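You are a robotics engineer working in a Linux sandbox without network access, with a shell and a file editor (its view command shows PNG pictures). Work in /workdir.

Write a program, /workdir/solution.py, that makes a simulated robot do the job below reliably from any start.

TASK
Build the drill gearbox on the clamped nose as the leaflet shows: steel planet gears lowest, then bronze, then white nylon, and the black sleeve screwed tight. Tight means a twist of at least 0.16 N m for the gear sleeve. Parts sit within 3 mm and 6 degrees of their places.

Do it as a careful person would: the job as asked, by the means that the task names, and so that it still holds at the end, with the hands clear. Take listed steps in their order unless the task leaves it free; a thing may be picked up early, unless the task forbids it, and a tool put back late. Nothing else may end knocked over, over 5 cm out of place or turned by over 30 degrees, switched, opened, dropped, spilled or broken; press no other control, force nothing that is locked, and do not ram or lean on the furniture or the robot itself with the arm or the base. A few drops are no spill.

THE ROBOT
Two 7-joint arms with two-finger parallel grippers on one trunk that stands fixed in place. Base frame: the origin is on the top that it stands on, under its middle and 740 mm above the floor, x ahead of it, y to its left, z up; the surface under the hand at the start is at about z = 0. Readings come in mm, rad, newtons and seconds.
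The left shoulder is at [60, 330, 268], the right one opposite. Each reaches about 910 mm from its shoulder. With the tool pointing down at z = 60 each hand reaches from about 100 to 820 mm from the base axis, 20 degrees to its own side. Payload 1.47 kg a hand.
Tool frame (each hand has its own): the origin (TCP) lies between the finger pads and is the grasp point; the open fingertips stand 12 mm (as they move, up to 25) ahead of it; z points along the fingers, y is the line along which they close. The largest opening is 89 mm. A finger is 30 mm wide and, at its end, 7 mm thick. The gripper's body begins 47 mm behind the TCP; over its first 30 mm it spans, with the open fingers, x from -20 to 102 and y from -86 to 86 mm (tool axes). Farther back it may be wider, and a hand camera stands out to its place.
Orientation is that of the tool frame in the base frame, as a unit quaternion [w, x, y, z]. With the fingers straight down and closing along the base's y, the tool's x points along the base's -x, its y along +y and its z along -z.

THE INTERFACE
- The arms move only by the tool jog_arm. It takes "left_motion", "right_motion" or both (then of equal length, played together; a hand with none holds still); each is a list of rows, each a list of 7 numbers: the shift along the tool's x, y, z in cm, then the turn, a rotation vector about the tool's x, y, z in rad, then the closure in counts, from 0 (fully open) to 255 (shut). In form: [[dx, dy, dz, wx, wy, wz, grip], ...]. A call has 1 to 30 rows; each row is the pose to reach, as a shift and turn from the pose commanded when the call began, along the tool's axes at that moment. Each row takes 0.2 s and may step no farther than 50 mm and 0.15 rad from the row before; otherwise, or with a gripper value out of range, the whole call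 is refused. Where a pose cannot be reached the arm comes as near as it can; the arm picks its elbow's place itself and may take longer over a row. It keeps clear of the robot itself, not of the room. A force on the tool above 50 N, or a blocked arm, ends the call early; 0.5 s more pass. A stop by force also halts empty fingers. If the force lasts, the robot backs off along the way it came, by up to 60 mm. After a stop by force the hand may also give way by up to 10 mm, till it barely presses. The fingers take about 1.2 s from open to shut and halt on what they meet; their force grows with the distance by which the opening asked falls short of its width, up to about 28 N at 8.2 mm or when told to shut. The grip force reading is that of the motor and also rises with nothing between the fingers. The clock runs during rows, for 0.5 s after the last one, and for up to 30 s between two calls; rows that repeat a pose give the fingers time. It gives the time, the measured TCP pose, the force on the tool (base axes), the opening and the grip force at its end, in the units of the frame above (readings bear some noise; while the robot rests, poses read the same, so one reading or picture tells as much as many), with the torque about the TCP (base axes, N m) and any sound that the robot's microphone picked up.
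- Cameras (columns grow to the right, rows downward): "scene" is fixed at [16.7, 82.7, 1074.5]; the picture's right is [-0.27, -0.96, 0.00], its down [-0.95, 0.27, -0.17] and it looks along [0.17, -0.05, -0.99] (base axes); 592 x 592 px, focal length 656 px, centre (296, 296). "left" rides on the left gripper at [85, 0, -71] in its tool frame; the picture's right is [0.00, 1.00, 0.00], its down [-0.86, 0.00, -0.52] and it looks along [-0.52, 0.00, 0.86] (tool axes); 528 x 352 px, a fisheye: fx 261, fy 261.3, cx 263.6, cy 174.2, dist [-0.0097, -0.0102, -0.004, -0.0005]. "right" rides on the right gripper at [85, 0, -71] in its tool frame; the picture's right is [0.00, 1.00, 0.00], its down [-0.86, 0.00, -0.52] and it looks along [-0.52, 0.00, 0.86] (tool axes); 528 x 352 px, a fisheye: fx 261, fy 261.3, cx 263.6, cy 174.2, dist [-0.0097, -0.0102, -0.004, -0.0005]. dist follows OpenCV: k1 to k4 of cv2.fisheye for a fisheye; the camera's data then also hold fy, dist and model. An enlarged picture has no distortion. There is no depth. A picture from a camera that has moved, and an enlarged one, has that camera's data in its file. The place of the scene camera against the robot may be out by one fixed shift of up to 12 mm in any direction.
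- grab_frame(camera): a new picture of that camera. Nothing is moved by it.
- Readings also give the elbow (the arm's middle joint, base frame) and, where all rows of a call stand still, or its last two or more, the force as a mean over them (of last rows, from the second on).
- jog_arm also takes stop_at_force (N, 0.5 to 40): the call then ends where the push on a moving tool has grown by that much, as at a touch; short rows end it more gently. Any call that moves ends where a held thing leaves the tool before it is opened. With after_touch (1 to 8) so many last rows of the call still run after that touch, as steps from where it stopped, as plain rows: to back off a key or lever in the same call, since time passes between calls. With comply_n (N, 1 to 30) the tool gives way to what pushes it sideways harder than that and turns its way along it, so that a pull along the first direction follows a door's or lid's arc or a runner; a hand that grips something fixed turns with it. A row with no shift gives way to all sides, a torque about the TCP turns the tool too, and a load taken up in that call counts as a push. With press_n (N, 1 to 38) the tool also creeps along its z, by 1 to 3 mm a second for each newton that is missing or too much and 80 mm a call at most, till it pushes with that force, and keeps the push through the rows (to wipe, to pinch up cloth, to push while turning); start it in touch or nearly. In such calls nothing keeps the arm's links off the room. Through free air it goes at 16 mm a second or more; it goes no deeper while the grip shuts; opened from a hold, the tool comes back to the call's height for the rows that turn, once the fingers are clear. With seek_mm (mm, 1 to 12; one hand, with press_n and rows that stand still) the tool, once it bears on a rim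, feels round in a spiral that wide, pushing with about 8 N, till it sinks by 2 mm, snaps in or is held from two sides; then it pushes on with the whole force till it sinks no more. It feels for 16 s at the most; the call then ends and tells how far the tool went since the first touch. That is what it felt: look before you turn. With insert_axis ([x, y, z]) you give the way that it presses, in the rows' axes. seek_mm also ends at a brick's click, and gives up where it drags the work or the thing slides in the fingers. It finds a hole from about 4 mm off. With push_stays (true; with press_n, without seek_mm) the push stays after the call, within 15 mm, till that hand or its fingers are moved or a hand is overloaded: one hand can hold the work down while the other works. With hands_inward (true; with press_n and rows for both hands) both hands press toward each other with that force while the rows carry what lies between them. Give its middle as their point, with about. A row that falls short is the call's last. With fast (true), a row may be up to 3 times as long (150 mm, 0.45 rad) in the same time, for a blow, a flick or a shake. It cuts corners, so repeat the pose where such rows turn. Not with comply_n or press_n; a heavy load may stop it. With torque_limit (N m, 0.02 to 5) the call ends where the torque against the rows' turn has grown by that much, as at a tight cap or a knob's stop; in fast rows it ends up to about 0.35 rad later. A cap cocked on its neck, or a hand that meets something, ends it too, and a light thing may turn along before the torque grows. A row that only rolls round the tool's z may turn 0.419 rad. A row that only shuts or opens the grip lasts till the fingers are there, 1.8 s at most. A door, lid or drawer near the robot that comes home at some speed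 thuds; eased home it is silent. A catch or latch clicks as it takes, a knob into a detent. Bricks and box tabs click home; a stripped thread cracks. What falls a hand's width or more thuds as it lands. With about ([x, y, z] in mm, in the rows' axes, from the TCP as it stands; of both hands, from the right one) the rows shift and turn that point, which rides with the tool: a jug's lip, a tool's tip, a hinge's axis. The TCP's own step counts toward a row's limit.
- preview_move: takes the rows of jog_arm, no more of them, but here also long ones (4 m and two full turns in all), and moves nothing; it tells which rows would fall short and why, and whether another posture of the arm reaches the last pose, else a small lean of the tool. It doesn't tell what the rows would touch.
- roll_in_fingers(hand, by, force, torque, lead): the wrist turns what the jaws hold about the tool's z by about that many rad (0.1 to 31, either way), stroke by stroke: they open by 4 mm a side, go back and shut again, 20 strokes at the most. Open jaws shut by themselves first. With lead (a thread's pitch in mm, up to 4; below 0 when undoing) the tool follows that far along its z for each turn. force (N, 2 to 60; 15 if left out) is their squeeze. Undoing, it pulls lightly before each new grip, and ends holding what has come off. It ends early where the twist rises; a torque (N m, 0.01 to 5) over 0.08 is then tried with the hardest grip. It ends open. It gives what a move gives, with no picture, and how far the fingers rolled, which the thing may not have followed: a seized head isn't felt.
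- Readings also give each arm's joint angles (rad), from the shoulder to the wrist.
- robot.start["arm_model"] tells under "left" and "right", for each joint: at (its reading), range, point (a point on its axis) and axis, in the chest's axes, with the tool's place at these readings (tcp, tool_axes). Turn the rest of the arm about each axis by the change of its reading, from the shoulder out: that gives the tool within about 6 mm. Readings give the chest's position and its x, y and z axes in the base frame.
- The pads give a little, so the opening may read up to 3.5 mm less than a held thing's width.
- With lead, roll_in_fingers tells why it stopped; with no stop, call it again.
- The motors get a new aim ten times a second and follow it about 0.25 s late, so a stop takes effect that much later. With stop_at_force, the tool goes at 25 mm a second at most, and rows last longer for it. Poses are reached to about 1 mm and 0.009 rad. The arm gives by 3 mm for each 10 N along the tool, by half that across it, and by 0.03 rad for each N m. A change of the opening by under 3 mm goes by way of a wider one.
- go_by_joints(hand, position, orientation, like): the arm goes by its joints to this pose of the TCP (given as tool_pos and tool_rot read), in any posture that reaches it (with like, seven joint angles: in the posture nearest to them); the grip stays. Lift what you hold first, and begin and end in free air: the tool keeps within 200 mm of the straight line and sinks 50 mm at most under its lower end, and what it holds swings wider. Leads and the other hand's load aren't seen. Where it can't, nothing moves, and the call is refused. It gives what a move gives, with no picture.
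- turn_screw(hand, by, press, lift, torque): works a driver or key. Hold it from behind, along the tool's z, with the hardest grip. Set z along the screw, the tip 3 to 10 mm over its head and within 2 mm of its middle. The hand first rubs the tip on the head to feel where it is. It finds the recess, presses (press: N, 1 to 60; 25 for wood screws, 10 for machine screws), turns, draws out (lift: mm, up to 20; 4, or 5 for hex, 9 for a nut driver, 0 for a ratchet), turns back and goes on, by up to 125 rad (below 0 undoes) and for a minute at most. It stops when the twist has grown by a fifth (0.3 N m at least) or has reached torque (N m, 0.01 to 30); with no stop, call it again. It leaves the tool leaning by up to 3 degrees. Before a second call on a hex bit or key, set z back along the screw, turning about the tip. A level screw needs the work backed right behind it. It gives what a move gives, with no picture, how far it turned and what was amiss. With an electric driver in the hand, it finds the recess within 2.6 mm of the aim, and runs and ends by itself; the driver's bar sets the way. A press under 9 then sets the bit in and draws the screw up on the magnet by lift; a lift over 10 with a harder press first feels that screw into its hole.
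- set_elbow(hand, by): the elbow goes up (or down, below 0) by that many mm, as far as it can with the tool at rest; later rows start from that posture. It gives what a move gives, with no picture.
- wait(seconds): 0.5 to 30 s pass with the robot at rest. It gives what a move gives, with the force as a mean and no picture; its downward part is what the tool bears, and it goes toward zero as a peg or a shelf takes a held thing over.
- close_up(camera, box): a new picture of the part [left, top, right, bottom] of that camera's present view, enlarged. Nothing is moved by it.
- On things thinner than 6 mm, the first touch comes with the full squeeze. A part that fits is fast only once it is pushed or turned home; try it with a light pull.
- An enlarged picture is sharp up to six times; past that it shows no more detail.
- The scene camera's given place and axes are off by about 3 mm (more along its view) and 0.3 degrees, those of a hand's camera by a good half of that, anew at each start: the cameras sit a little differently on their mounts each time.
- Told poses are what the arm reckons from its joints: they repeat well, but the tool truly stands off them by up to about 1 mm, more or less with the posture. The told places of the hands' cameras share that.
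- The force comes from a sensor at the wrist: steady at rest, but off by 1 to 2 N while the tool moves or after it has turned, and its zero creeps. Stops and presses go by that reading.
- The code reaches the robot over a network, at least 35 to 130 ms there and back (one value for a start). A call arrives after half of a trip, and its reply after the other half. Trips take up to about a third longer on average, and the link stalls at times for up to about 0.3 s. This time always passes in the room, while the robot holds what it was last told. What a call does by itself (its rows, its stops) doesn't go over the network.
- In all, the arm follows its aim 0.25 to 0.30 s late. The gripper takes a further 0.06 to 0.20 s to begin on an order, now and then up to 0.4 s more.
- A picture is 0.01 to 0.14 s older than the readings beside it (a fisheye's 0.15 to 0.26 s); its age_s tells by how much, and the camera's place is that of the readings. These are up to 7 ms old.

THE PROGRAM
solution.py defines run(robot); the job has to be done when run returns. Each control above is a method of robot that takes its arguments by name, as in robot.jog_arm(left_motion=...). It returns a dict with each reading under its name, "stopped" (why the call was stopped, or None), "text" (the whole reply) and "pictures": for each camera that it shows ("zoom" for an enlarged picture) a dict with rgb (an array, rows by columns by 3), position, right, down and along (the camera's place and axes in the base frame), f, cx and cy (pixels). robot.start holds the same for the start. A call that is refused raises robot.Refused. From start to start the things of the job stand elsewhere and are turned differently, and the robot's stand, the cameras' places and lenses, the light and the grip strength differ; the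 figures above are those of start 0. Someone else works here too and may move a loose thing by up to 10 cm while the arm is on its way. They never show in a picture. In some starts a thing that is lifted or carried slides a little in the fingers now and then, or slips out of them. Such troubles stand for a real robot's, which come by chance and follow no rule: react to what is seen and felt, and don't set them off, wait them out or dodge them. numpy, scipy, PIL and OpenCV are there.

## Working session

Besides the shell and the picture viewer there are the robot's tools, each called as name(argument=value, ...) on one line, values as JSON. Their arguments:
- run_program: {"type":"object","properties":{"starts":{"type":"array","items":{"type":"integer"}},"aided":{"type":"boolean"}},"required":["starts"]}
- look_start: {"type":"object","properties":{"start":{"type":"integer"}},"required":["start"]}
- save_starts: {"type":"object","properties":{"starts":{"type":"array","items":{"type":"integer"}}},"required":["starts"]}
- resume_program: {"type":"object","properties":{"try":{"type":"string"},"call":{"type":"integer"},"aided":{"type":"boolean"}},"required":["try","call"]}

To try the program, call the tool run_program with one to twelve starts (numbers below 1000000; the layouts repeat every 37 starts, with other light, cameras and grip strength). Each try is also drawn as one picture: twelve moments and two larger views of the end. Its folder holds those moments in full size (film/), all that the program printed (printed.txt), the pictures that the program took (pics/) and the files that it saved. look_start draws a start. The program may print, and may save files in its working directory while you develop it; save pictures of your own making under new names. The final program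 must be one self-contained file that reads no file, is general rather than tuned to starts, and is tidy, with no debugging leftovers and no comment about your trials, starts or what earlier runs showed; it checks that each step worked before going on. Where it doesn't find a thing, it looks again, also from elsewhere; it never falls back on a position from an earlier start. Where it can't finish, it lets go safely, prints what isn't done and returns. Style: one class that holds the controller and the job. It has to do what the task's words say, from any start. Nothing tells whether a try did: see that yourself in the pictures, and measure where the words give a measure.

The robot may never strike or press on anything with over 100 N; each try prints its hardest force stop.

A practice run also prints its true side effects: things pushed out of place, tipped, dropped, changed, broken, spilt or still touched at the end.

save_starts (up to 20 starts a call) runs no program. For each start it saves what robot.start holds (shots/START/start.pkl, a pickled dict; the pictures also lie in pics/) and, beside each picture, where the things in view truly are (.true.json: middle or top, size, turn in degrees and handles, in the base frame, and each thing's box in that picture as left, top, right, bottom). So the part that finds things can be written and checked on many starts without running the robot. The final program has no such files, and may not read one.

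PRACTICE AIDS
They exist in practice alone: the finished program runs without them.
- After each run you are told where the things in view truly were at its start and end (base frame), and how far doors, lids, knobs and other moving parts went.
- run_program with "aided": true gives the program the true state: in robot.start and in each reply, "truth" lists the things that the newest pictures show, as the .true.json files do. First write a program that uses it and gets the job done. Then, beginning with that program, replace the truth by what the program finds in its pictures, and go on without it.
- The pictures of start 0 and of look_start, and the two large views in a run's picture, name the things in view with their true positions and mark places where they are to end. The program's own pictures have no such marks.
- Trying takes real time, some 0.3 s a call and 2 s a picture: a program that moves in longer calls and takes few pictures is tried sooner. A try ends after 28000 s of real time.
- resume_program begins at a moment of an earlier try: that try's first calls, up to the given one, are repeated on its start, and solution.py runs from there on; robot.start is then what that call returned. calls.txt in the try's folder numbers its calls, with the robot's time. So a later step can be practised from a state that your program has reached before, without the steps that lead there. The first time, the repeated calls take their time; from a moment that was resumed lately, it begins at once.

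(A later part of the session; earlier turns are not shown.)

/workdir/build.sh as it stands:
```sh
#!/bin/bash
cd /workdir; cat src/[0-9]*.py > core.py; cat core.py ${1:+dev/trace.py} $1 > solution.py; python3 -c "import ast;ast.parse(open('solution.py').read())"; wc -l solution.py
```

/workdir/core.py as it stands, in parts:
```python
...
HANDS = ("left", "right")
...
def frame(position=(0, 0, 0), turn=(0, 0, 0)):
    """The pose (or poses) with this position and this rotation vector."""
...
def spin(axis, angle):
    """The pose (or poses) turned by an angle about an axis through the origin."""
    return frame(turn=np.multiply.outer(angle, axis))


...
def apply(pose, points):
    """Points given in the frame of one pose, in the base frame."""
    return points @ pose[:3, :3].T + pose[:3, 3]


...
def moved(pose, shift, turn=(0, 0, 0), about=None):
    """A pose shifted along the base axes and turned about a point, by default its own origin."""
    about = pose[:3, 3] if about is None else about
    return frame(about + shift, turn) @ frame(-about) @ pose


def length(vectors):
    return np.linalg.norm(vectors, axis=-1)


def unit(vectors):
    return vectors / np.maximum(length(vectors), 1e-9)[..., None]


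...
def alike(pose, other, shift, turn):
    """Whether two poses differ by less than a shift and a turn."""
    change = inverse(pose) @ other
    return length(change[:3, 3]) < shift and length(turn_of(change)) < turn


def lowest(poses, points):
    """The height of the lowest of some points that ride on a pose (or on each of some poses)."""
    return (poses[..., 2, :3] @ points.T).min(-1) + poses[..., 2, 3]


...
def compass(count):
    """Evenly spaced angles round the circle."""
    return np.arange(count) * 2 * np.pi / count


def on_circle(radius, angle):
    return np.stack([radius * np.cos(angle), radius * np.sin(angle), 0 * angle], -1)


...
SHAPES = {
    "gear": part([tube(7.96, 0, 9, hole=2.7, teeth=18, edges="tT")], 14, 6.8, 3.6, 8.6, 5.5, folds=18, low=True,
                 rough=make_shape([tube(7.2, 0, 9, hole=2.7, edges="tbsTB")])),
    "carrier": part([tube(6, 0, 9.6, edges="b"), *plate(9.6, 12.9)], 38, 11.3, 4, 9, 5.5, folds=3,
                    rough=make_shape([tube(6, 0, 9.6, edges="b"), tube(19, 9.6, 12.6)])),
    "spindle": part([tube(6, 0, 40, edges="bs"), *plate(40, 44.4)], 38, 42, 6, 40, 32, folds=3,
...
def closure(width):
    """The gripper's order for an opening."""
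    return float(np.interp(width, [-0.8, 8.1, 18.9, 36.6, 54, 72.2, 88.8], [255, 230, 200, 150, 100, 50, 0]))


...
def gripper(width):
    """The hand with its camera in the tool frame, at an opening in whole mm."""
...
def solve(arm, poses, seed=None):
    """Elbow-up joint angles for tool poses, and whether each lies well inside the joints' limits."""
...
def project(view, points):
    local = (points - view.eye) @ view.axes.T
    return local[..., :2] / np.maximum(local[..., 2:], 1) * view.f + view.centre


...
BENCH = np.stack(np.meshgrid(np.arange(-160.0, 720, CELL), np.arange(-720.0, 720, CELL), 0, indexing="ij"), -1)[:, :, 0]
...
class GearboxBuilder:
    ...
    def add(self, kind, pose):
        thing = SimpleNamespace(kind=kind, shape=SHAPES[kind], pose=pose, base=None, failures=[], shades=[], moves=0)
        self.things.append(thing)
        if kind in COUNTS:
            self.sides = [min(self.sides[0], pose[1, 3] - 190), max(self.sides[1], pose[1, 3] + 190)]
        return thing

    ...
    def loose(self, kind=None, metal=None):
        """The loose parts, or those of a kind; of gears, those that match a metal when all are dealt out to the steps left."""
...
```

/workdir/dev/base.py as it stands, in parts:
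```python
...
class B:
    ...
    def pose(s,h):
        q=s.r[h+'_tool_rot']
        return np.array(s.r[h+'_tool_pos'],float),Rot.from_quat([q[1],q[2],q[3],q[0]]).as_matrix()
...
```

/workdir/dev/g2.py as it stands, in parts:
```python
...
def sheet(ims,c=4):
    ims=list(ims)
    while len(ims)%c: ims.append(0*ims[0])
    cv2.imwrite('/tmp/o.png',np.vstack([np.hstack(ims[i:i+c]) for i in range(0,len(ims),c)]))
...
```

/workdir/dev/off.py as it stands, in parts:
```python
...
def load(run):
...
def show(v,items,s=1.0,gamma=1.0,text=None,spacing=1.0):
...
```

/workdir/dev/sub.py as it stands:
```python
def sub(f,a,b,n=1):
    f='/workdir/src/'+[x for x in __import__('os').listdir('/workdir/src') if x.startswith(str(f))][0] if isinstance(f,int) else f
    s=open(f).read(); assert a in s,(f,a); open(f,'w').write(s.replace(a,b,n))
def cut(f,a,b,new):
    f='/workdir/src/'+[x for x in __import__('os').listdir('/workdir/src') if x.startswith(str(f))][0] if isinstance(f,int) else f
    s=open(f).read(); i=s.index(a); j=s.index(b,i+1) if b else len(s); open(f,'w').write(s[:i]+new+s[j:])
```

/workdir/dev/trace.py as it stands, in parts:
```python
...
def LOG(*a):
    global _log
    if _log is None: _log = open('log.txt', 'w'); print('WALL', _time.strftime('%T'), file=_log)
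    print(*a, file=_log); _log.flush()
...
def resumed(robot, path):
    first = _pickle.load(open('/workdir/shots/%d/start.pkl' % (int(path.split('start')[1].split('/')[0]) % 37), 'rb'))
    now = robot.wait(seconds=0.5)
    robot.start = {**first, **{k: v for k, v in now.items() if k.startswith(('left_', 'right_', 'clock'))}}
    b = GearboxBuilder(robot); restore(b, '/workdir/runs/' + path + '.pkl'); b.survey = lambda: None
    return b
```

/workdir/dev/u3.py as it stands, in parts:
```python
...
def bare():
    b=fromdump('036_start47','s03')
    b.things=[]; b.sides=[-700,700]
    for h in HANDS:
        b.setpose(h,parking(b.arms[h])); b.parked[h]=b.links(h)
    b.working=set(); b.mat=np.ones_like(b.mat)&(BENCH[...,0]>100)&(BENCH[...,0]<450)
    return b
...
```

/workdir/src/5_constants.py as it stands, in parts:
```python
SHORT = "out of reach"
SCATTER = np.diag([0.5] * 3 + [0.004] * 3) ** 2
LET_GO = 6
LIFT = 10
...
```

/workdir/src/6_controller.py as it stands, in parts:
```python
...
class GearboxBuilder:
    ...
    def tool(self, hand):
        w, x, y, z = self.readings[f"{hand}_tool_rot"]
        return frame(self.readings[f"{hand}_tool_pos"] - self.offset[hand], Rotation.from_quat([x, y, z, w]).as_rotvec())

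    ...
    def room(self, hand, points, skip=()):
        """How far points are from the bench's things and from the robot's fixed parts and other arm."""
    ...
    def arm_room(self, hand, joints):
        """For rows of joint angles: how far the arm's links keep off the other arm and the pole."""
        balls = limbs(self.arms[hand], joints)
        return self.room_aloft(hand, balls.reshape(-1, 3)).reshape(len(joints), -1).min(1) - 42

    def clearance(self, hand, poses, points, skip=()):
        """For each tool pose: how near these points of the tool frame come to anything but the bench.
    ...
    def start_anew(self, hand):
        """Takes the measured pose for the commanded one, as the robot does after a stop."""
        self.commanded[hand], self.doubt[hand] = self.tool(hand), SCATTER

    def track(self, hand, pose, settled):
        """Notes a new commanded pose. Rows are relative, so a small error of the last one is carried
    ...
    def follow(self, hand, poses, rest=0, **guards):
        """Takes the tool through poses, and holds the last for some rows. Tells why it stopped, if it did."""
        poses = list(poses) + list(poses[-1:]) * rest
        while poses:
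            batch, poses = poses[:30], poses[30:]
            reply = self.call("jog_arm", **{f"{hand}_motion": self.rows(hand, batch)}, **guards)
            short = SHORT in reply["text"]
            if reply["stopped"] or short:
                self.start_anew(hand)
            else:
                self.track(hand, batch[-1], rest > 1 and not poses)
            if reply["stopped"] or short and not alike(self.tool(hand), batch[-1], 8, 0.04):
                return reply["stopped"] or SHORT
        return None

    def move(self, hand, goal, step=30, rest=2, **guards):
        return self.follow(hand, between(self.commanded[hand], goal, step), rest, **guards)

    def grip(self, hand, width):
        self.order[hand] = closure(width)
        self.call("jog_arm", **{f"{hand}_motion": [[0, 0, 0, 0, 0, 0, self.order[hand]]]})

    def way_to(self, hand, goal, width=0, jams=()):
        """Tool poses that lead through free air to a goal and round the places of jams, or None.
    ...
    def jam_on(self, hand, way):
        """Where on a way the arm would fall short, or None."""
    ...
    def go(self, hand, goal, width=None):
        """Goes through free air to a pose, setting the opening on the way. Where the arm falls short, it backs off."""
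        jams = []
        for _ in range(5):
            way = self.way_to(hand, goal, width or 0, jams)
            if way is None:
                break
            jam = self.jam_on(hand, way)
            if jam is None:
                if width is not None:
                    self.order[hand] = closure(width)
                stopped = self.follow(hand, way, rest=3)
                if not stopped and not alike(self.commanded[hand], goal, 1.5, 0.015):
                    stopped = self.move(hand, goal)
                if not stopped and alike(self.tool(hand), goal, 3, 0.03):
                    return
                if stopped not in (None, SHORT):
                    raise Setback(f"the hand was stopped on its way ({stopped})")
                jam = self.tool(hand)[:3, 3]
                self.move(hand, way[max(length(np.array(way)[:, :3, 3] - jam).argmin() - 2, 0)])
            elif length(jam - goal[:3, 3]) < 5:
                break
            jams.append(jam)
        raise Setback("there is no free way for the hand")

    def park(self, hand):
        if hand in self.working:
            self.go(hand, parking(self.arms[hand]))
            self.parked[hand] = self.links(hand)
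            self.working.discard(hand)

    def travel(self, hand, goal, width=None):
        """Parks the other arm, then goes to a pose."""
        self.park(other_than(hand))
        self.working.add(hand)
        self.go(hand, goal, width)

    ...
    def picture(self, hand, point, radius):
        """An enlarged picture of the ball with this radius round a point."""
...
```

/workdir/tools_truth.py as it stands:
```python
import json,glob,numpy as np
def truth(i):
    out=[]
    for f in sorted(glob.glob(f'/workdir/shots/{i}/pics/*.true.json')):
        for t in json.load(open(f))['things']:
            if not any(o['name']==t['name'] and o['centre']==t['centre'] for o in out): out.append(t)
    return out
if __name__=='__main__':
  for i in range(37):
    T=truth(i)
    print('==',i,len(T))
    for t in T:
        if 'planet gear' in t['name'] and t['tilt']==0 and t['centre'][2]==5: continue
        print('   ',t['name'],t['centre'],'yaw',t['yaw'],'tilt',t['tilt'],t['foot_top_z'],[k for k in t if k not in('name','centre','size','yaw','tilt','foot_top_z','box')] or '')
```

```bash
cd /workdir; cat > dev/u4.py <<'E'
from u3 import *
b=bare()
def cands(b,th,off):
    hd,lean,skew=(g.ravel() for g in np.meshgrid(compass(36),[-1.1,-.9,-.7,-.5,-.3,.3,.5,.7,.9,1.1],[-.45,-.2,.2,.45]))
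    T=spin(Z,hd)@spin(Y,lean)@spin(X,np.pi+skew)
    tip=np.column_stack([-15*np.sign(T[:,2,0]),-7*np.sign(T[:,2,1]),np.full(len(T),25.4)])
    ring=on_circle(1,compass(24)); out=ring[b.room('left',th.pose[:3,3]+10*ring+Z*5,[th]).argmax()]
    T[:,:3,3]=th.pose[:3,3]+Z*9+out*off-np.einsum('nij,nj->ni',T[:,:3,:3],tip)
    g=gripper(0); res=[]
    for h in HANDS:
        q,ok=solve(b.arms[h],T); ok&=(lowest(T,g.corners)>5)
        k=np.flatnonzero(ok)
        if not len(k): continue
        c=np.minimum(b.clearance(h,T[k],g.coarse,[th]),b.arm_room(h,q[k]))
        res+=[(c[i],h,np.degrees(hd[j]-np.arctan2(out[1],out[0]))%360,lean[j],skew[j],T[j]) for i,j in enumerate(k)]
    return sorted(res,key=lambda r:-r[0])
if __name__=='__main__':
  for p in ([89,243],[78,-255],[130,-281],[58,-46],[37,65],[70,-34],[79,16],[146,292],[105,242]):
    b.things=[]; th=b.add('gear',frame([*p,0])); b.sides=[-700,700]
    for off in (0,4.5):
        t=time.time(); r=cands(b,th,off); print(p,off,'%.1fs'%(time.time()-t),sum(x[0]>1 for x in r),[(round(x[0],1),x[1][0],round(x[2]),x[3],x[4]) for x in r[:3]])
E
./py u4.py | sed 's/np.float64//g'
```

```text
[89, 243] 0 0.6s 12 [((5.2), 'r', 235, (-1.1), (0.2)), ((4.7), 'r', 225, (-1.1), (0.2)), ((3.3), 'r', 215, (-1.1), (0.2))]
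[89, 243] 4.5 0.5s 35 [((9.3), 'r', 235, (-1.1), (0.2)), ((9.2), 'r', 225, (-1.1), (0.2)), ((7.8), 'r', 215, (-1.1), (0.2))]
[78, -255] 0 0.5s 0 [((-8.8), 'l', 135, (-1.1), (-0.2)), ((-10.4), 'l', 145, (-1.1), (-0.2)), ((-10.6), 'l', 145, (-1.1), (-0.45))]
[78, -255] 4.5 0.5s 0 [((-4.3), 'l', 135, (-1.1), (-0.2)), ((-5.9), 'l', 145, (-1.1), (-0.2)), ((-6.6), 'l', 145, (-1.1), (-0.45))]
[130, -281] 0 0.5s 0 [((-2.9), 'l', 210, (-1.1), (-0.45)), ((-3.5), 'l', 160, (-1.1), (-0.2)), ((-3.6), 'l', 200, (-1.1), (-0.45))]
[130, -281] 4.5 0.5s 1 [((1.5), 'l', 210, (-1.1), (-0.45)), ((1.0), 'l', 160, (-1.1), (-0.2)), ((0.9), 'l', 200, (-1.1), (-0.45))]
[58, -46] 0 0.8s 22 [((6.8), 'r', 235, (-1.1), (0.45)), ((5.6), 'r', 225, (-1.1), (0.45)), ((4.3), 'l', 215, (-1.1), (-0.45))]
[58, -46] 4.5 0.8s 68 [((10.7), 'r', 235, (-1.1), (0.45)), ((10.1), 'r', 225, (-1.1), (0.45)), ((8.8), 'l', 205, (-1.1), (-0.45))]
[37, 65] 0 0.9s 25 [((7.1), 'l', 130, (-1.1), (-0.45)), ((6.6), 'l', 140, (-1.1), (-0.45)), ((6.1), 'l', 240, (-0.9), (0.2))]
[37, 65] 4.5 0.8s 56 [((11.1), 'l', 140, (-1.1), (-0.45)), ((9.6), 'l', 150, (-1.1), (-0.45)), ((8.9), 'l', 130, (-1.1), (-0.45))]
[70, -34] 0 0.8s 72 [((10.6), 'r', 230, (-1.1), (0.45)), ((9.1), 'r', 220, (-1.1), (0.2)), ((8.9), 'r', 220, (-1.1), (0.45))]
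[70, -34] 4.5 0.8s 174 [((13.6), 'r', 220, (-1.1), (0.2)), ((13.4), 'r', 220, (-1.1), (0.45)), ((12.8), 'r', 160, (-1.1), (0.45))]
[79, 16] 0 0.8s 143 [((12.6), 'l', 135, (-1.1), (-0.45)), ((11.3), 'l', 145, (-1.1), (-0.2)), ((11.1), 'r', 155, (-1.1), (0.45))]
[79, 16] 4.5 0.8s 279 [((15.8), 'l', 145, (-1.1), (-0.2)), ((15.6), 'r', 155, (-1.1), (0.45)), ((15.6), 'l', 145, (-1.1), (-0.45))]
[146, 292] 0 0.5s 25 [((5.6), 'r', 210, (-1.1), (-0.45)), ((5.5), 'r', 160, (-1.1), (0.45)), ((5.1), 'r', 160, (-1.1), (-0.2))]
[146, 292] 4.5 0.5s 65 [((10.0), 'r', 210, (-1.1), (-0.45)), ((9.9), 'r', 160, (-1.1), (0.45)), ((9.6), 'r', 160, (-1.1), (-0.2))]
[105, 242] 0 0.6s 60 [((12.0), 'r', 220, (-1.1), (0.2)), ((11.2), 'r', 230, (-1.1), (0.2)), ((10.6), 'r', 210, (-1.1), (0.2))]
[105, 242] 4.5 0.6s 122 [((16.5), 'r', 220, (-1.1), (0.2)), ((15.5), 'r', 230, (-1.1), (0.2)), ((15.0), 'r', 210, (-1.1), (0.2))]
```

```bash
cd /workdir; cat > dev/x3.py <<'E'
def cands(b,P,out,off,skip):
    hd,lean,skew=(g.ravel() for g in np.meshgrid(compass(36),[-1.2,-1.1,-.9,-.7,-.5,-.3,.3,.5,.7,.9,1.1],[-.45,-.2,.2,.45]))
    T=spin(Z,hd)@spin(Y,lean)@spin(X,np.pi+skew)
    tip=np.column_stack([-15*np.sign(T[:,2,0]),-7*np.sign(T[:,2,1]),np.full(len(T),25.4)])
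    T[:,:3,3]=P+Z*9+out*off-np.einsum('nij,nj->ni',T[:,:3,:3],tip)
    g=gripper(0); res=[]
    for h in HANDS:
        q,ok=solve(b.arms[h],T); ok&=(lowest(T,g.corners)>5)
        k=np.flatnonzero(ok)
        if not len(k): continue
        c=np.minimum(b.clearance(h,T[k],g.coarse,skip),b.arm_room(h,q[k]))
        res+=[(c[i],h,round(np.degrees(hd[j]-np.arctan2(out[1],out[0]))%360),lean[j],skew[j],T[j]) for i,j in enumerate(k)]
    return sorted(res,key=lambda r:-r[0])
def run(robot):
    b = resumed(robot, '036_start47/s03'); b.doubt={}
    for h in HANDS: b.start_anew(h); b.order[h]=0
    for h in HANDS: b.park(h)
    things=b.things; sides=b.sides; b.things=[]; b.sides=[-700,700]
    for base,P in (([60,-330,0],[78,-255,0]),([60,-330,0],[130,-281,0]),([0,0,0],[37,65,0])):
        P=np.array(P,float); out=unit(P-base)
        r=cands(b,P,out,4.5,[])
        for c,h,hd,lean,skew,T in r[:5]+r[5:40:6]:
            start=moved(T,out*60+Z*40)
            way=b.way_to(h,start)
            if way is None: LOG('noway'); continue
            way=way[::-(len(way)//12+1)][::-1]; ds=np.arange(22,-13,-2.)
            way=way+[moved(T,out*d) for d in ds]
            rows=np.array(b.rows(h,way))
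            for before, turn in zip(rows[:, 3:6], rows[1:, 3:6]):
                turn -= 2 * np.pi * unit(turn) * (length(turn - before) > np.pi)
            text=robot.preview_move(**{h+'_motion':rows.tolist()})['text']
            f=re.findall(r"row (\d+): ([^;]*); short by ([\d.]+) mm and ([\d.]+) rad", text)
            n0=len(way)-len(ds)
            LOG('probe',P[:2],h,hd,lean,skew,'mine %.1f'%c,[(int(x[0])-1-n0>=0 and float(ds[int(x[0])-1-n0]),x[2],x[3]) for x in f[:3]], f[0][1][:70] if f else text[:50])
    b.things=things; b.sides=sides
    g=min(b.loose('gear'),key=lambda t:length(t.pose[:3,3]-[89,243,0]))
    P=g.pose[:3,3].copy(); out=unit(P-[60,330,0])
    c,h,hd,lean,skew,T=cands(b,P,out,4.5,[g])[0]; LOG(c,h,hd,lean,skew)
    back=unit(-T[:3,2]*[1,1,0])
    b.travel(h,moved(T,Z*20+out*15),-1)
    b.picture(h,P,40)
    b.move(h,moved(T,Z*6),step=8)
    b.picture(h,P,40)
    LOG(b.move(h,moved(T,-Z*4),step=1.5,stop_at_force=3)); LOG('height',(b.tool(h)-T)[:3,3])
    b.picture(h,P,40)
    b.move(h,moved(b.commanded[h],-Z*1.2),rest=2)
    way=unit(back+2*out)
    for k in range(3):
        LOG(b.move(h,moved(b.commanded[h],way*12),step=3,stop_at_force=10))
    b.picture(h,P+way*36,40)
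    b.move(h,moved(b.commanded[h],Z*30),step=8)
    b.picture(h,P+way*36,40); LOG('expect',P+way*36)
    robot.grab_frame(camera='scene')
E
./build.sh dev/x3.py
```

```text
1916 solution.py
```

resume_program(try="036_start47", call=161)

```text
start 47: the program crashed; ended at 425 s after 38 calls; force stops 0; side effects: none; picture: runs/037_start47/film.png
truly, at the start (base frame, mm): output spindle middle [238.0, 1.0, 14.0], turned -73.0 degrees; steel planet gear middle [315.0, 16.0, 5.0], turned 56.0 degrees; steel planet gear middle [89.0, 243.0, 5.0], turned 2.0 degrees; steel planet gear middle [307.0, 139.0, 5.0], turned -91.0 degrees; planet carrier middle [124.0, 86.0, 11.0], turned -24.0 degrees; bronze planet gear middle [115.0, 187.0, 5.0], turned -141.0 degrees; bronze planet gear middle [260.0, 177.0, 5.0], turned -109.0 degrees; bronze planet gear middle [213.0, 171.0, 5.0], turned -36.0 degrees; planet carrier middle [389.0, 63.0, 11.0], turned -179.0 degrees; nylon planet gear middle [270.0, 9.0, 5.0], turned -14.0 degrees; nylon planet gear middle [235.0, 283.0, 5.0], turned 123.0 degrees; nylon planet gear middle [293.0, 252.0, 5.0], turned -48.0 degrees; ring gear middle [395.0, 183.0, 22.0], turned -126.0 degrees; thrust washer middle [277.0, -75.0, 27.0], turned 89.0 degrees; drill motor middle [105.0, -151.0, 38.0], turned -92.0 degrees; gear sleeve middle [319.0, 323.0, 29.0], turned -23.0 degrees
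truly, at the end (base frame, mm): output spindle middle [220.0, 80.0, 49.0], turned -136.0 degrees; steel planet gear middle [217.0, 93.0, 72.0], turned 137.0 degrees; steel planet gear middle [210.0, 70.0, 72.0], turned 70.0 degrees; planet carrier middle [124.0, 86.0, 11.0], turned -24.0 degrees; bronze planet gear middle [115.0, 187.0, 5.0], turned -141.0 degrees; bronze planet gear middle [260.0, 177.0, 5.0], turned -109.0 degrees; bronze planet gear middle [213.0, 171.0, 5.0], turned -36.0 degrees; planet carrier middle [389.0, 63.0, 11.0], turned -179.0 degrees; nylon planet gear middle [270.0, 9.0, 5.0], turned -14.0 degrees; nylon planet gear middle [235.0, 283.0, 5.0], turned 123.0 degrees; nylon planet gear middle [293.0, 252.0, 5.0], turned -48.0 degrees; ring gear middle [395.0, 183.0, 22.0], turned -126.0 degrees; thrust washer middle [277.0, -75.0, 27.0], turned 89.0 degrees; drill motor middle [105.0, -151.0, 38.0], turned -92.0 degrees; gear sleeve middle [319.0, 323.0, 29.0], turned -23.0 degrees; thumb nut middle [200.0, -496.0, 139.0], turned -90.0 degrees
Traceback (most recent call last):
  File "solution.py", line 1903, in run
    b.travel(h,moved(T,Z*20+out*15),-1)
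    ~~~~~~~~^^^^^^^^^^^^^^^^^^^^^^^^^^^
  File "solution.py", line 909, in travel
    self.go(hand, goal, width)
    ~~~~~~~^^^^^^^^^^^^^^^^^^^
  File "solution.py", line 897, in go
    raise Setback("there is no free way for the hand")
RuntimeError: there is no free way for the hand
```

```bash
cd /workdir; cut -c1-260 runs/037_start47/log.txt
```

```text
WALL 06:45:03
  #1 prev l n22 0.2s [208.0 67.3 125.6|tilt 0.6 yaw 59] F [-0.3, -0.2, 0.0] Tz -0.01 w 20.2 0.0 q3 1.17 ['every row is in reach']
  #2 jog_ l n25 2.4s [287.2 646.1 329.5|tilt 0.4 yaw 54] F [-0.3, 0.2, -0.1] Tz -0.01 w 88.9 0.1 q3 0.05 ['head pan, tilt: [0.063, 1.155]']
  #3 jog_ l n3 0.5s [286.9 647.1 328.4|tilt 0.4 yaw 54] F [-0.4, 0.0, -0.2] Tz 0.0 w 88.9 0.0 q3 0.05 ['head pan, tilt: [0.063, 1.155]']
probe [  78. -255.] left 123 -1.2 -0.2 mine -1.2 [(22.0, '16.0', '0.0')] the arm would meet the robot's body
probe [  78. -255.] left 133 -1.2 -0.2 mine -2.7 [(22.0, '9.0', '0.0')] the arm would meet the robot's body
probe [  78. -255.] left 143 -1.2 -0.2 mine -3.9 [(18.0, '3.0', '0.0')] the arm would meet the robot's body
probe [  78. -255.] left 133 -1.1 -0.2 mine -4.3 [(22.0, '13.0', '0.0')] the arm would meet the robot's body
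probe [  78. -255.] left 153 -1.2 -0.2 mine -4.8 [(10.0, '4.0', '0.0')] the arm would meet the robot's body
probe [  78. -255.] left 163 -1.2 -0.2 mine -5.3 [(2.0, '3.0', '0.0')] the arm would meet the robot's body
probe [  78. -255.] left 113 -1.2 -0.2 mine -7.2 [(22.0, '25.0', '0.0')] the arm would meet the robot's body
probe [  78. -255.] left 183 -1.1 -0.45 mine -8.3 [(-2.0, '4.0', '0.0')] the arm would meet the robot's body
probe [  78. -255.] left 93 -1.2 0.2 mine -9.6 [(22.0, '38.0', '0.0')] the arm would meet the robot's body
probe [  78. -255.] left 103 -1.1 0.2 mine -11.2 [(22.0, '29.0', '0.0')] the arm would meet the robot's body
probe [  78. -255.] left 323 0.7 0.2 mine -12.5 [(22.0, '17.0', '0.0')] the arm would meet the robot's body
probe [ 130. -281.] left 155 -1.2 -0.2 mine 3.4 [(6.0, '5.0', '0.0')] the arm would meet the robot's body
probe [ 130. -281.] left 195 -1.2 -0.2 mine 3.2 [] every row is in reach
probe [ 130. -281.] left 185 -1.2 -0.2 mine 3.1 [] every row is in reach
probe [ 130. -281.] left 165 -1.2 -0.2 mine 2.9 [(-2.0, '4.0', '0.0')] the arm would meet the robot's body
probe [ 130. -281.] left 175 -1.2 -0.2 mine 2.9 [(-10.0, '4.0', '0.0')] the arm would meet the robot's body
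probe [ 130. -281.] left 205 -1.1 -0.45 mine 1.6 [] every row is in reach
probe [ 130. -281.] left 185 -1.1 -0.2 mine 0.4 [] every row is in reach
probe [ 130. -281.] left 185 -1.1 0.2 mine 0.1 [] every row is in reach
probe [ 130. -281.] left 135 -1.1 0.45 mine -1.0 [(-4.0, '5.0', '0.0')] the arm would meet the robot's body
probe [ 130. -281.] left 135 -1.2 0.2 mine -2.1 [(6.0, '4.0', '0.0')] the arm would meet the robot's body
probe [ 130. -281.] left 215 -1.1 -0.2 mine -3.3 [] every row is in reach
probe [37. 65.] left 140 -1.1 -0.45 mine 11.1 [(12.0, '3.0', '0.0')] the arm would meet the robot's body
probe [37. 65.] left 150 -1.1 -0.45 mine 9.6 [(2.0, '5.0', '0.0')] the arm would meet the robot's body
probe [37. 65.] left 130 -1.1 -0.45 mine 8.9 [(18.0, '4.0', '0.0')] the arm would meet the robot's body
probe [37. 65.] left 160 -1.1 -0.45 mine 8.6 [(-8.0, '5.0', '0.0')] the arm would meet the robot's body
probe [37. 65.] right 150 -1.2 0.2 mine 8.3 [] every row is in reach
probe [37. 65.] right 140 -1.1 0.45 mine 7.7 [] every row is in reach
probe [37. 65.] right 130 -1.1 0.45 mine 6.8 [] every row is in reach
probe [37. 65.] left 140 -0.9 -0.2 mine 5.9 [(6.0, '4.0', '0.0')] the arm would meet the robot's body
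probe [37. 65.] right 110 -1.2 0.2 mine 5.3 [(8.0, '5.0', '0.0')] the arm would meet the robot's body
probe [37. 65.] right 140 -1.1 0.2 mine 4.3 [] every row is in reach
probe [37. 65.] right 120 -1.1 0.2 mine 3.7 [(2.0, '4.0', '0.0')] the arm would meet the robot's body
12.045839574234131 right 231 -1.2 0.2
  #4 prev r n20 1.5s [286.9 -647.4 327.8|tilt 0.2 yaw -54] F [-0.4, 0.1, 0.9] Tz 0.0 w 88.9 0.0 q3 -0.46 ["right hand would fall short: row 20 (row 20: the arm would meet the robot's body; short by 11.0 mm and 0.0 rad; no clear posture reaches the last pose fr
```

```bash
cd /workdir; cat > dev/ed.py <<'E'
from sub import *
sub(6,'''        jams = []
        for _ in range(5):
            way = self.way_to(hand, goal, width or 0, jams)
            if way is None:
                break
            jam = self.jam_on(hand, way)
            if jam is None:
                if width is not None:
                    self.order[hand] = closure(width)
''','''        jams = []
        for _ in range(5):
            way = self.way_to(hand, goal, width or 0, jams)
            if way is None:
                break
            if width is not None:
                self.order[hand] = closure(width)
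            jam = self.jam_on(hand, way)
            if jam is None:
''')
sub('/workdir/dev/x3.py',"    things=b.things;","    for h in HANDS: b.grip(h,-1)\n    things=b.things;")
sub('/workdir/dev/x3.py',"for x in f[:3]], f[0][1][:70] if f else text[:50])","for x in f[:1]], f[0][1][20:70] if f else text[:50])")
E
./py ed.py; ./build.sh dev/x3.py
```

```text
1917 solution.py
```

resume_program(try="036_start47", call=161)

```text
start 47: the program ran to its end; ended at 451 s after 55 calls; force stops 0; side effects: none; picture: runs/038_start47/film.png
truly, at the start (base frame, mm): output spindle middle [238.0, 1.0, 14.0], turned -73.0 degrees; steel planet gear middle [315.0, 16.0, 5.0], turned 56.0 degrees; steel planet gear middle [89.0, 243.0, 5.0], turned 2.0 degrees; steel planet gear middle [307.0, 139.0, 5.0], turned -91.0 degrees; planet carrier middle [124.0, 86.0, 11.0], turned -24.0 degrees; bronze planet gear middle [115.0, 187.0, 5.0], turned -141.0 degrees; bronze planet gear middle [260.0, 177.0, 5.0], turned -109.0 degrees; bronze planet gear middle [213.0, 171.0, 5.0], turned -36.0 degrees; planet carrier middle [389.0, 63.0, 11.0], turned -179.0 degrees; nylon planet gear middle [270.0, 9.0, 5.0], turned -14.0 degrees; nylon planet gear middle [235.0, 283.0, 5.0], turned 123.0 degrees; nylon planet gear middle [293.0, 252.0, 5.0], turned -48.0 degrees; ring gear middle [395.0, 183.0, 22.0], turned -126.0 degrees; thrust washer middle [277.0, -75.0, 27.0], turned 89.0 degrees; drill motor middle [105.0, -151.0, 38.0], turned -92.0 degrees; gear sleeve middle [319.0, 323.0, 29.0], turned -23.0 degrees
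truly, at the end (base frame, mm): output spindle middle [220.0, 80.0, 49.0], turned -136.0 degrees; steel planet gear middle [217.0, 93.0, 72.0], turned 137.0 degrees; steel planet gear middle [88.0, 244.0, 5.0], turned 1.0 degrees; steel planet gear middle [210.0, 70.0, 72.0], turned 70.0 degrees; planet carrier middle [124.0, 86.0, 11.0], turned -24.0 degrees; bronze planet gear middle [115.0, 187.0, 5.0], turned -141.0 degrees; bronze planet gear middle [260.0, 177.0, 5.0], turned -109.0 degrees; bronze planet gear middle [213.0, 171.0, 5.0], turned -36.0 degrees; planet carrier middle [389.0, 63.0, 11.0], turned -179.0 degrees; nylon planet gear middle [270.0, 9.0, 5.0], turned -14.0 degrees; nylon planet gear middle [235.0, 283.0, 5.0], turned 123.0 degrees; nylon planet gear middle [293.0, 252.0, 5.0], turned -48.0 degrees; ring gear middle [395.0, 183.0, 22.0], turned -126.0 degrees; thrust washer middle [277.0, -75.0, 27.0], turned 89.0 degrees; drill motor middle [105.0, -151.0, 38.0], turned -92.0 degrees; gear sleeve middle [319.0, 323.0, 29.0], turned -23.0 degrees
```

```bash
cd /workdir; cut -c1-200 runs/038_start47/log.txt | sed "s/'head pan[^']*'//"
```

```text
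WALL 06:46:57
  #1 prev l n22 0.3s [208.1 67.1 125.6|tilt 0.6 yaw 59] F [-0.3, -0.2, 0.0] Tz -0.01 w 20.2 0.0 q3 1.17 ['every row is in reach']
  #2 jog_ l n25 2.7s [287.0 646.8 330.1|tilt 0.3 yaw 54] F [-0.3, 0.3, -0.3] Tz -0.01 w 88.9 0.0 q3 0.03 []
  #3 jog_ l n3 0.6s [286.9 646.8 327.7|tilt 0.3 yaw 54] F [-0.4, 0.0, -0.2] Tz 0.0 w 88.9 0.1 q3 0.03 []
  #4 jog_ l n1 0.9s [286.9 646.8 327.6|tilt 0.3 yaw 54] F [-0.3, 0.1, -0.1] Tz 0.0 w 0.0 20.6 q3 0.03 []
  #5 jog_ r n1 1.0s [287.0 -647.3 327.9|tilt 0.1 yaw -54] F [-0.4, 0.1, 1.0] Tz 0.0 w 0.0 22.8 q3 -0.46 []
probe [  78. -255.] left 123 -1.2 -0.2 mine -1.2 [(-8.0, '4.0', '0.0')] he robot's body
probe [  78. -255.] left 133 -1.2 -0.2 mine -2.7 [(-8.0, '3.0', '0.0')] he robot's body
probe [  78. -255.] left 143 -1.2 -0.2 mine -3.9 [(-10.0, '4.0', '0.0')] he robot's body
probe [  78. -255.] left 133 -1.1 -0.2 mine -4.3 [(-8.0, '4.0', '0.0')] he robot's body
probe [  78. -255.] left 153 -1.2 -0.2 mine -4.8 [(-8.0, '4.0', '0.0')] he robot's body
probe [  78. -255.] left 163 -1.2 -0.2 mine -5.3 [(-8.0, '4.0', '0.0')] he robot's body
probe [  78. -255.] left 113 -1.2 -0.2 mine -7.2 [(4.0, '5.0', '0.0')] he robot's body
probe [  78. -255.] left 183 -1.1 -0.45 mine -8.3 [(-4.0, '5.0', '0.0')] he robot's body
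probe [  78. -255.] left 93 -1.2 0.2 mine -9.6 [(8.0, '5.0', '0.0')] he robot's body
probe [  78. -255.] left 103 -1.1 0.2 mine -11.2 [(2.0, '4.0', '0.0')] he robot's body
probe [  78. -255.] left 323 0.7 0.2 mine -12.5 [(-2.0, '4.0', '0.0')] he robot's body
probe [ 130. -281.] left 155 -1.2 -0.2 mine 3.4 [(-6.0, '5.0', '0.0')] he robot's body
probe [ 130. -281.] left 195 -1.2 -0.2 mine 3.2 [(-2.0, '3.0', '0.0')] he robot's body
probe [ 130. -281.] left 185 -1.2 -0.2 mine 3.1 [(-2.0, '3.0', '0.0')] he robot's body
probe [ 130. -281.] left 165 -1.2 -0.2 mine 2.9 [(-4.0, '3.0', '0.0')] he robot's body
probe [ 130. -281.] left 175 -1.2 -0.2 mine 2.9 [(-4.0, '4.0', '0.0')] he robot's body
probe [ 130. -281.] left 205 -1.1 -0.45 mine 1.6 [(0.0, '3.0', '0.0')] he robot's body
probe [ 130. -281.] left 185 -1.1 -0.2 mine 0.4 [(0.0, '4.0', '0.0')] he robot's body
probe [ 130. -281.] left 185 -1.1 0.2 mine 0.1 [(0.0, '4.0', '0.0')] he robot's body
probe [ 130. -281.] left 135 -1.1 0.45 mine -1.0 [(0.0, '5.0', '0.0')] he robot's body
probe [ 130. -281.] left 135 -1.2 0.2 mine -2.1 [(2.0, '3.0', '0.0')] he robot's body
probe [ 130. -281.] left 215 -1.1 -0.2 mine -3.3 [(2.0, '4.0', '0.0')] he robot's body
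probe [37. 65.] left 140 -1.1 -0.45 mine 11.1 [] every row is in reach
probe [37. 65.] left 150 -1.1 -0.45 mine 9.6 [] every row is in reach
probe [37. 65.] left 130 -1.1 -0.45 mine 8.9 [] every row is in reach
probe [37. 65.] left 160 -1.1 -0.45 mine 8.6 [] every row is in reach
probe [37. 65.] right 150 -1.2 0.2 mine 8.3 [] every row is in reach
probe [37. 65.] right 140 -1.1 0.45 mine 7.7 [] every row is in reach
probe [37. 65.] right 130 -1.1 0.45 mine 6.8 [] every row is in reach
probe [37. 65.] left 140 -0.9 -0.2 mine 5.9 [] every row is in reach
probe [37. 65.] right 110 -1.2 0.2 mine 5.3 [] every row is in reach
probe [37. 65.] right 140 -1.1 0.2 mine 4.3 [] every row is in reach
probe [37. 65.] right 120 -1.1 0.2 mine 3.7 [] every row is in reach
12.045839574234131 right 231 -1.2 0.2
  #6 prev r n19 0.7s [287.0 -647.3 327.9|tilt 0.1 yaw -54] F [-0.4, 0.1, 1.0] Tz 0.0 w 0.0 22.8 q3 -0.46 ['every row is in reach']
  #7 jog_ r n30 3.6s [278.8 102.0 154.0|tilt 58.5 yaw 126] F [0.0, 1.0, -0.6] Tz 0.14 w 0.0 22.8 q3 0.37 []
  #8 jog_ r n11 1.5s [112.3 215.8 51.9|tilt 69.2 yaw 161] F [0.0, 0.5, -0.5] Tz 0.08 w 0.0 22.2 q3 0.52 []
  #10 jog_ r n5 1.0s [107.6 230.1 38.7|tilt 69.2 yaw 161] F [-0.1, 0.5, -0.4] Tz 0.08 w 0.0 21.9 q3 0.52 []
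  #12 jog_ r n9 1.4s [108.2 230.3 31.0|tilt 69.2 yaw 161] F [0.0, 0.1, 0.0] Tz 0.02 w 0.0 22.1 q3 0.52 [, "stopped in row 8 : TOUCH; the commanded pose now lies on the 
stopped in row 8 (right hand): the force on the tool changed by as much as was asked; the commanded pose now lies on the row's line, as far along as the tool got
height [ 0.12 -0.02 -1.56]
  #14 jog_ r n3 0.7s [108.4 230.3 29.7|tilt 69.2 yaw 161] F [0.2, 0.1, 0.1] Tz 0.02 w 0.0 22.3 q3 0.52 []
  #15 jog_ r n6 1.1s [115.5 221.4 29.7|tilt 69.2 yaw 161] F [0.2, 0.1, -0.3] Tz 0.01 w 0.0 22.1 q3 0.51 []
None
  #16 jog_ r n6 1.1s [123.5 211.4 29.8|tilt 69.2 yaw 161] F [-0.2, 0.3, 0.1] Tz 0.04 w 0.0 22.3 q3 0.51 []
None
  #17 jog_ r n6 1.0s [130.3 202.0 29.8|tilt 69.2 yaw 161] F [-0.1, -0.5, -0.1] Tz -0.07 w 0.0 22.4 q3 0.51 []
None
  #19 jog_ r n6 1.0s [130.7 202.3 59.7|tilt 69.2 yaw 161] F [0.0, -0.6, -0.1] Tz -0.08 w 0.0 22.3 q3 0.53 []
expect [111.84 214.78   0.06]
```

```bash
cd /workdir; cat > dev/u5.py <<'E'
from g2 import *
V=load('038_start47'); G=frame([89.3,242.9,0])
ims=[]
for n,v in V.items():
    im=show(v,[(SHAPES['gear'].rough,G)],gamma=.5,s=1.0,spacing=1)
    c=apply(v.tool,np.array([[x,y,25.4] for x in (-15,15) for y in (-7,7)]))
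    for p in project(v,c): cv2.circle(im,(int(p[0]),int(p[1])),2,(0,255,0),-1)
    ims.append(im)
sheet(ims[:4],2)
E
./py u5.py
```

```text
(no output)
```

View /tmp/o.png

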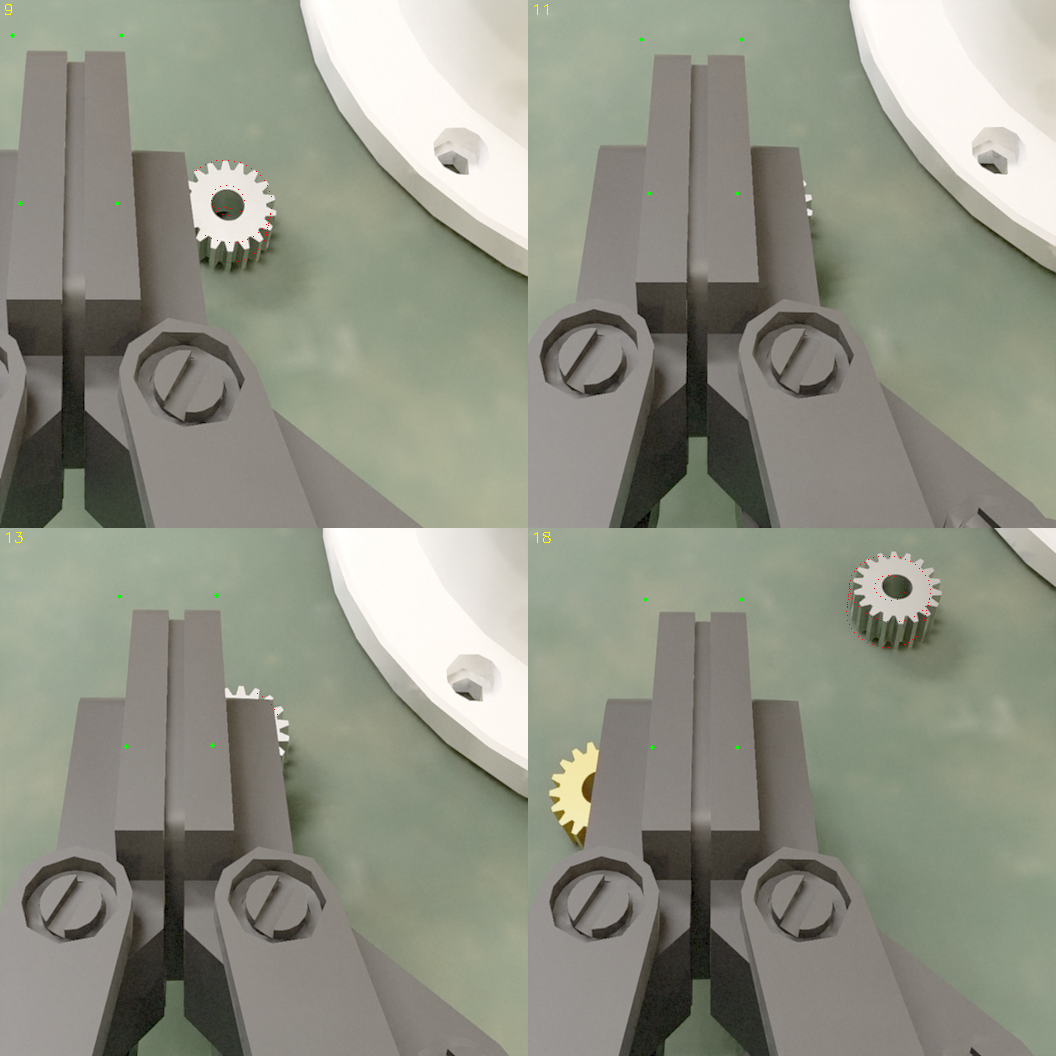

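```bash
cd /workdir; cat > dev/ed.py <<'E'
from sub import *
cut(6,'            short = SHORT in reply["text"]','        return None\n\n    def move','''            short, touched = SHORT in reply["text"], TOUCH in reply["text"]
            if touched:
                line = unit((batch[-1] - self.commanded[hand])[:3, 3])
                self.track(hand, moved(batch[-1], line * ((self.tool(hand) - batch[-1])[:3, 3] @ line)), False)
            elif reply["stopped"] or short:
                self.start_anew(hand)
            else:
                self.track(hand, batch[-1], rest > 1 and not poses)
            if reply["stopped"] or short and not alike(self.tool(hand), batch[-1], 8, 0.04):
                return reply["stopped"] or SHORT
''')
sub(5,'SHORT = "out of reach"\n','SHORT = "out of reach"\nTOUCH = "lies on the row\'s line"\n')
cut('/workdir/dev/x3.py','    things=b.things;',None,'''    spot=np.array([330.,-30,0]); h='right'
    def press(goal_dir,n):
        out=[]
        for k in range(n):
            b.move(h,moved(b.commanded[h],-Z*0.5),rest=2); out.append((round(b.tool(h)[2,3],2),b.readings[h+'_wrist_force'][2]))
            if out[-1][1]-f0>2.5: break
        return out
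    free=[p for p in BENCH[::5,::5].reshape(-1,3) if 250<p[0]<400 and -200<p[1]<50]
    spot=max(free,key=lambda p:min(b.room(h,p+Z*5+np.outer(np.arange(0,100,20),-Y)))); LOG('spot',spot)
    for lean,skew in ((0,0),(-.5,0),(-1.15,0),(-1.15,.25),(.5,0),(0,.45)):
        T=spin(Z,np.pi/2 if lean<0 else -np.pi/2)@spin(Y,lean)@spin(X,np.pi+skew)
        tips=np.array([[x,y,25.4] for x in (-15,15) for y in (-7,7)])
        T[:3,3]=spot-(tips@T[:3,:3].T)[(tips@T[:3,:3].T)[:,2].argmin()]
        b.travel(h,moved(T,Z*12),-1); f0=b.readings[h+'_wrist_force'][2]
        b.move(h,moved(T,Z*1.5),step=3)
        r=press(None,12); LOG('TIP',lean,skew,[(round(z-T[2,3],2),round(f-f0,1)) for z,f in r[-4:]])
        b.move(h,moved(T,Z*40),step=10)
    g=min(b.loose('gear'),key=lambda t:length(t.pose[:3,3]-[89,243,0]))
    P=g.pose[:3,3].copy(); out=unit(P-[60,330,0])
    c,h,hd,lean,skew,T=cands(b,P,out,0,[g])[0]; LOG(c,h,hd,lean,skew)
    back=unit(-T[:3,2]*[1,1,0])
    b.travel(h,moved(T,Z*20+out*15),-1); f0=b.readings[h+'_wrist_force'][2]
    b.move(h,moved(T,Z*2),step=8)
    LOG('GEAR',[(round(z-T[2,3],2),round(f-f0,1)) for z,f in press(None,12)])
    way=unit(back+2*out)
    for k in range(3):
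        LOG(b.move(h,moved(b.commanded[h],way*10),step=2,stop_at_force=10))
    b.move(h,moved(b.commanded[h],Z*30),step=8)
    b.picture(h,P+way*30,40); LOG('expect',P+way*30)
    robot.grab_frame(camera='scene')
''')
E
./py ed.py; ./build.sh dev/x3.py
```

```text
1915 solution.py
```

resume_program(try="036_start47", call=161)

```text
start 47: the program crashed; ended at 455 s after 32 calls; force stops 0; side effects: none; picture: runs/039_start47/film.png
truly, at the start (base frame, mm): output spindle middle [238.0, 1.0, 14.0], turned -73.0 degrees; steel planet gear middle [315.0, 16.0, 5.0], turned 56.0 degrees; steel planet gear middle [89.0, 243.0, 5.0], turned 2.0 degrees; steel planet gear middle [307.0, 139.0, 5.0], turned -91.0 degrees; planet carrier middle [124.0, 86.0, 11.0], turned -24.0 degrees; bronze planet gear middle [115.0, 187.0, 5.0], turned -141.0 degrees; bronze planet gear middle [260.0, 177.0, 5.0], turned -109.0 degrees; bronze planet gear middle [213.0, 171.0, 5.0], turned -36.0 degrees; planet carrier middle [389.0, 63.0, 11.0], turned -179.0 degrees; nylon planet gear middle [270.0, 9.0, 5.0], turned -14.0 degrees; nylon planet gear middle [235.0, 283.0, 5.0], turned 123.0 degrees; nylon planet gear middle [293.0, 252.0, 5.0], turned -48.0 degrees; ring gear middle [395.0, 183.0, 22.0], turned -126.0 degrees; thrust washer middle [277.0, -75.0, 27.0], turned 89.0 degrees; drill motor middle [105.0, -151.0, 38.0], turned -92.0 degrees; gear sleeve middle [319.0, 323.0, 29.0], turned -23.0 degrees
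truly, at the end (base frame, mm): output spindle middle [220.0, 80.0, 49.0], turned -136.0 degrees; steel planet gear middle [217.0, 93.0, 72.0], turned 137.0 degrees; steel planet gear middle [89.0, 243.0, 5.0], turned 2.0 degrees; steel planet gear middle [210.0, 70.0, 72.0], turned 70.0 degrees; planet carrier middle [124.0, 86.0, 11.0], turned -24.0 degrees; bronze planet gear middle [115.0, 187.0, 5.0], turned -141.0 degrees; bronze planet gear middle [260.0, 177.0, 5.0], turned -109.0 degrees; bronze planet gear middle [213.0, 171.0, 5.0], turned -36.0 degrees; planet carrier middle [391.0, 64.0, 11.0], turned -180.0 degrees; nylon planet gear middle [270.0, 9.0, 5.0], turned -14.0 degrees; nylon planet gear middle [235.0, 283.0, 5.0], turned 123.0 degrees; nylon planet gear middle [293.0, 252.0, 5.0], turned -48.0 degrees; ring gear middle [395.0, 183.0, 22.0], turned -126.0 degrees; thrust washer middle [277.0, -75.0, 27.0], turned 89.0 degrees; drill motor middle [105.0, -151.0, 38.0], turned -92.0 degrees; gear sleeve middle [319.0, 323.0, 29.0], turned -23.0 degrees
Traceback (most recent call last):
  File "solution.py", line 1899, in run
    b.travel(h,moved(T,Z*12),-1); f0=b.readings[h+'_wrist_force'][2]
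    ~~~~~~~~^^^^^^^^^^^^^^^^^^^^
  File "solution.py", line 913, in travel
    self.go(hand, goal, width)
    ~~~~~~~^^^^^^^^^^^^^^^^^^^
  File "solution.py", line 901, in go
    raise Setback("there is no free way for the hand")
RuntimeError: there is no free way for the hand
```

```bash
cd /workdir; sed "s/'head pan[^']*'//;s/np.float64//g" runs/039_start47/log.txt > /tmp/l; grep -v '^  #' /tmp/l | cut -c1-250; tail -16 /tmp/l | cut -c1-150
```

```text
WALL 06:49:45
spot [360.  40.   0.]
TIP 0 0 [((-0.7), -0.3), ((-0.8), 2.5), ((-0.8), 2.5), ((-0.9), 5.2)]
TIP -0.5 0 [((0.42), 0.3), ((-0.68), 0.4), ((-0.68), 0.3), ((-0.98), 2.6)]
  #17 jog_ r n7 1.2s [352.5 25.0 64.8|tilt 0.2 yaw -90] F [-0.3, 0.8, 0.2] Tz -0.01 w 0.0 22.6 q3 0.50 []
  #18 prev r n19 0.3s [352.5 25.0 64.8|tilt 0.2 yaw -90] F [-0.3, 0.8, 0.2] Tz -0.01 w 0.0 22.6 q3 0.50 ['every row is in reach']
  #19 jog_ r n30 4.0s [360.9 47.1 43.6|tilt 27.8 yaw 74] F [-0.4, 0.3, 1.1] Tz -0.01 w 0.0 22.1 q3 1.04 []
  #20 jog_ r n11 1.6s [367.1 40.5 41.1|tilt 28.8 yaw 90] F [-0.2, 0.6, 0.5] Tz -0.01 w 0.0 22.4 q3 1.01 []
  #21 jog_ r n6 1.4s [366.5 40.6 30.8|tilt 28.8 yaw 90] F [-0.8, 0.5, 0.9] Tz -0.03 w 0.0 22.3 q3 0.95 []
  #22 jog_ r n3 0.8s [366.6 40.5 29.9|tilt 28.8 yaw 90] F [-0.5, 0.4, 1.0] Tz -0.02 w 0.0 21.8 q3 0.94 []
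  #23 jog_ r n3 0.8s [366.6 40.5 29.9|tilt 28.8 yaw 90] F [-0.5, 0.5, 0.8] Tz -0.02 w 0.0 22.5 q3 0.94 []
  #24 jog_ r n3 0.7s [366.6 40.5 29.9|tilt 28.8 yaw 90] F [-0.5, 0.5, 0.8] Tz -0.02 w 0.0 22.5 q3 0.94 []
  #25 jog_ r n3 0.7s [366.8 40.6 28.8|tilt 28.8 yaw 90] F [-0.6, 0.4, 0.9] Tz -0.03 w 0.0 22.2 q3 0.94 []
  #26 jog_ r n3 0.8s [366.9 40.6 28.8|tilt 28.8 yaw 90] F [-0.4, 0.4, 0.8] Tz -0.02 w 0.0 22.5 q3 0.94 []
  #27 jog_ r n3 0.8s [366.8 40.6 28.5|tilt 28.8 yaw 90] F [-0.6, 0.4, 3.1] Tz -0.02 w 0.0 22.2 q3 0.94 []
TIP -0.5 0 [((0.42), 0.3), ((-0.68), 0.4), ((-0.68), 0.3), ((-0.98), 2.6)]
  #28 jog_ r n7 1.2s [366.7 41.0 69.7|tilt 28.4 yaw 90] F [-0.3, 0.2, 0.6] Tz -0.03 w 0.0 22.9 q3 1.17 []
  #29 prev r n16 0.5s [366.7 41.0 69.7|tilt 28.4 yaw 90] F [-0.3, 0.2, 0.6] Tz -0.03 w 0.0 22.9 q3 1.17 ['every row is in reach']
  #30 jog_ r n19 2.4s [371.0 24.1 41.6|tilt 66.1 yaw 93] F [-0.5, 0.3, 0.0] Tz -0.07 w 0.0 22.3 q3 0.94 ['the right forearm leant on something, up to 
  #31 jog_ r n3 0.8s [377.5 25.2 62.5|tilt 63.1 yaw 85] F [-0.5, 0.4, 0.4] Tz -0.05 w 0.0 22.4 q3 1.09 ['the right forearm leant on something, up to 3
```

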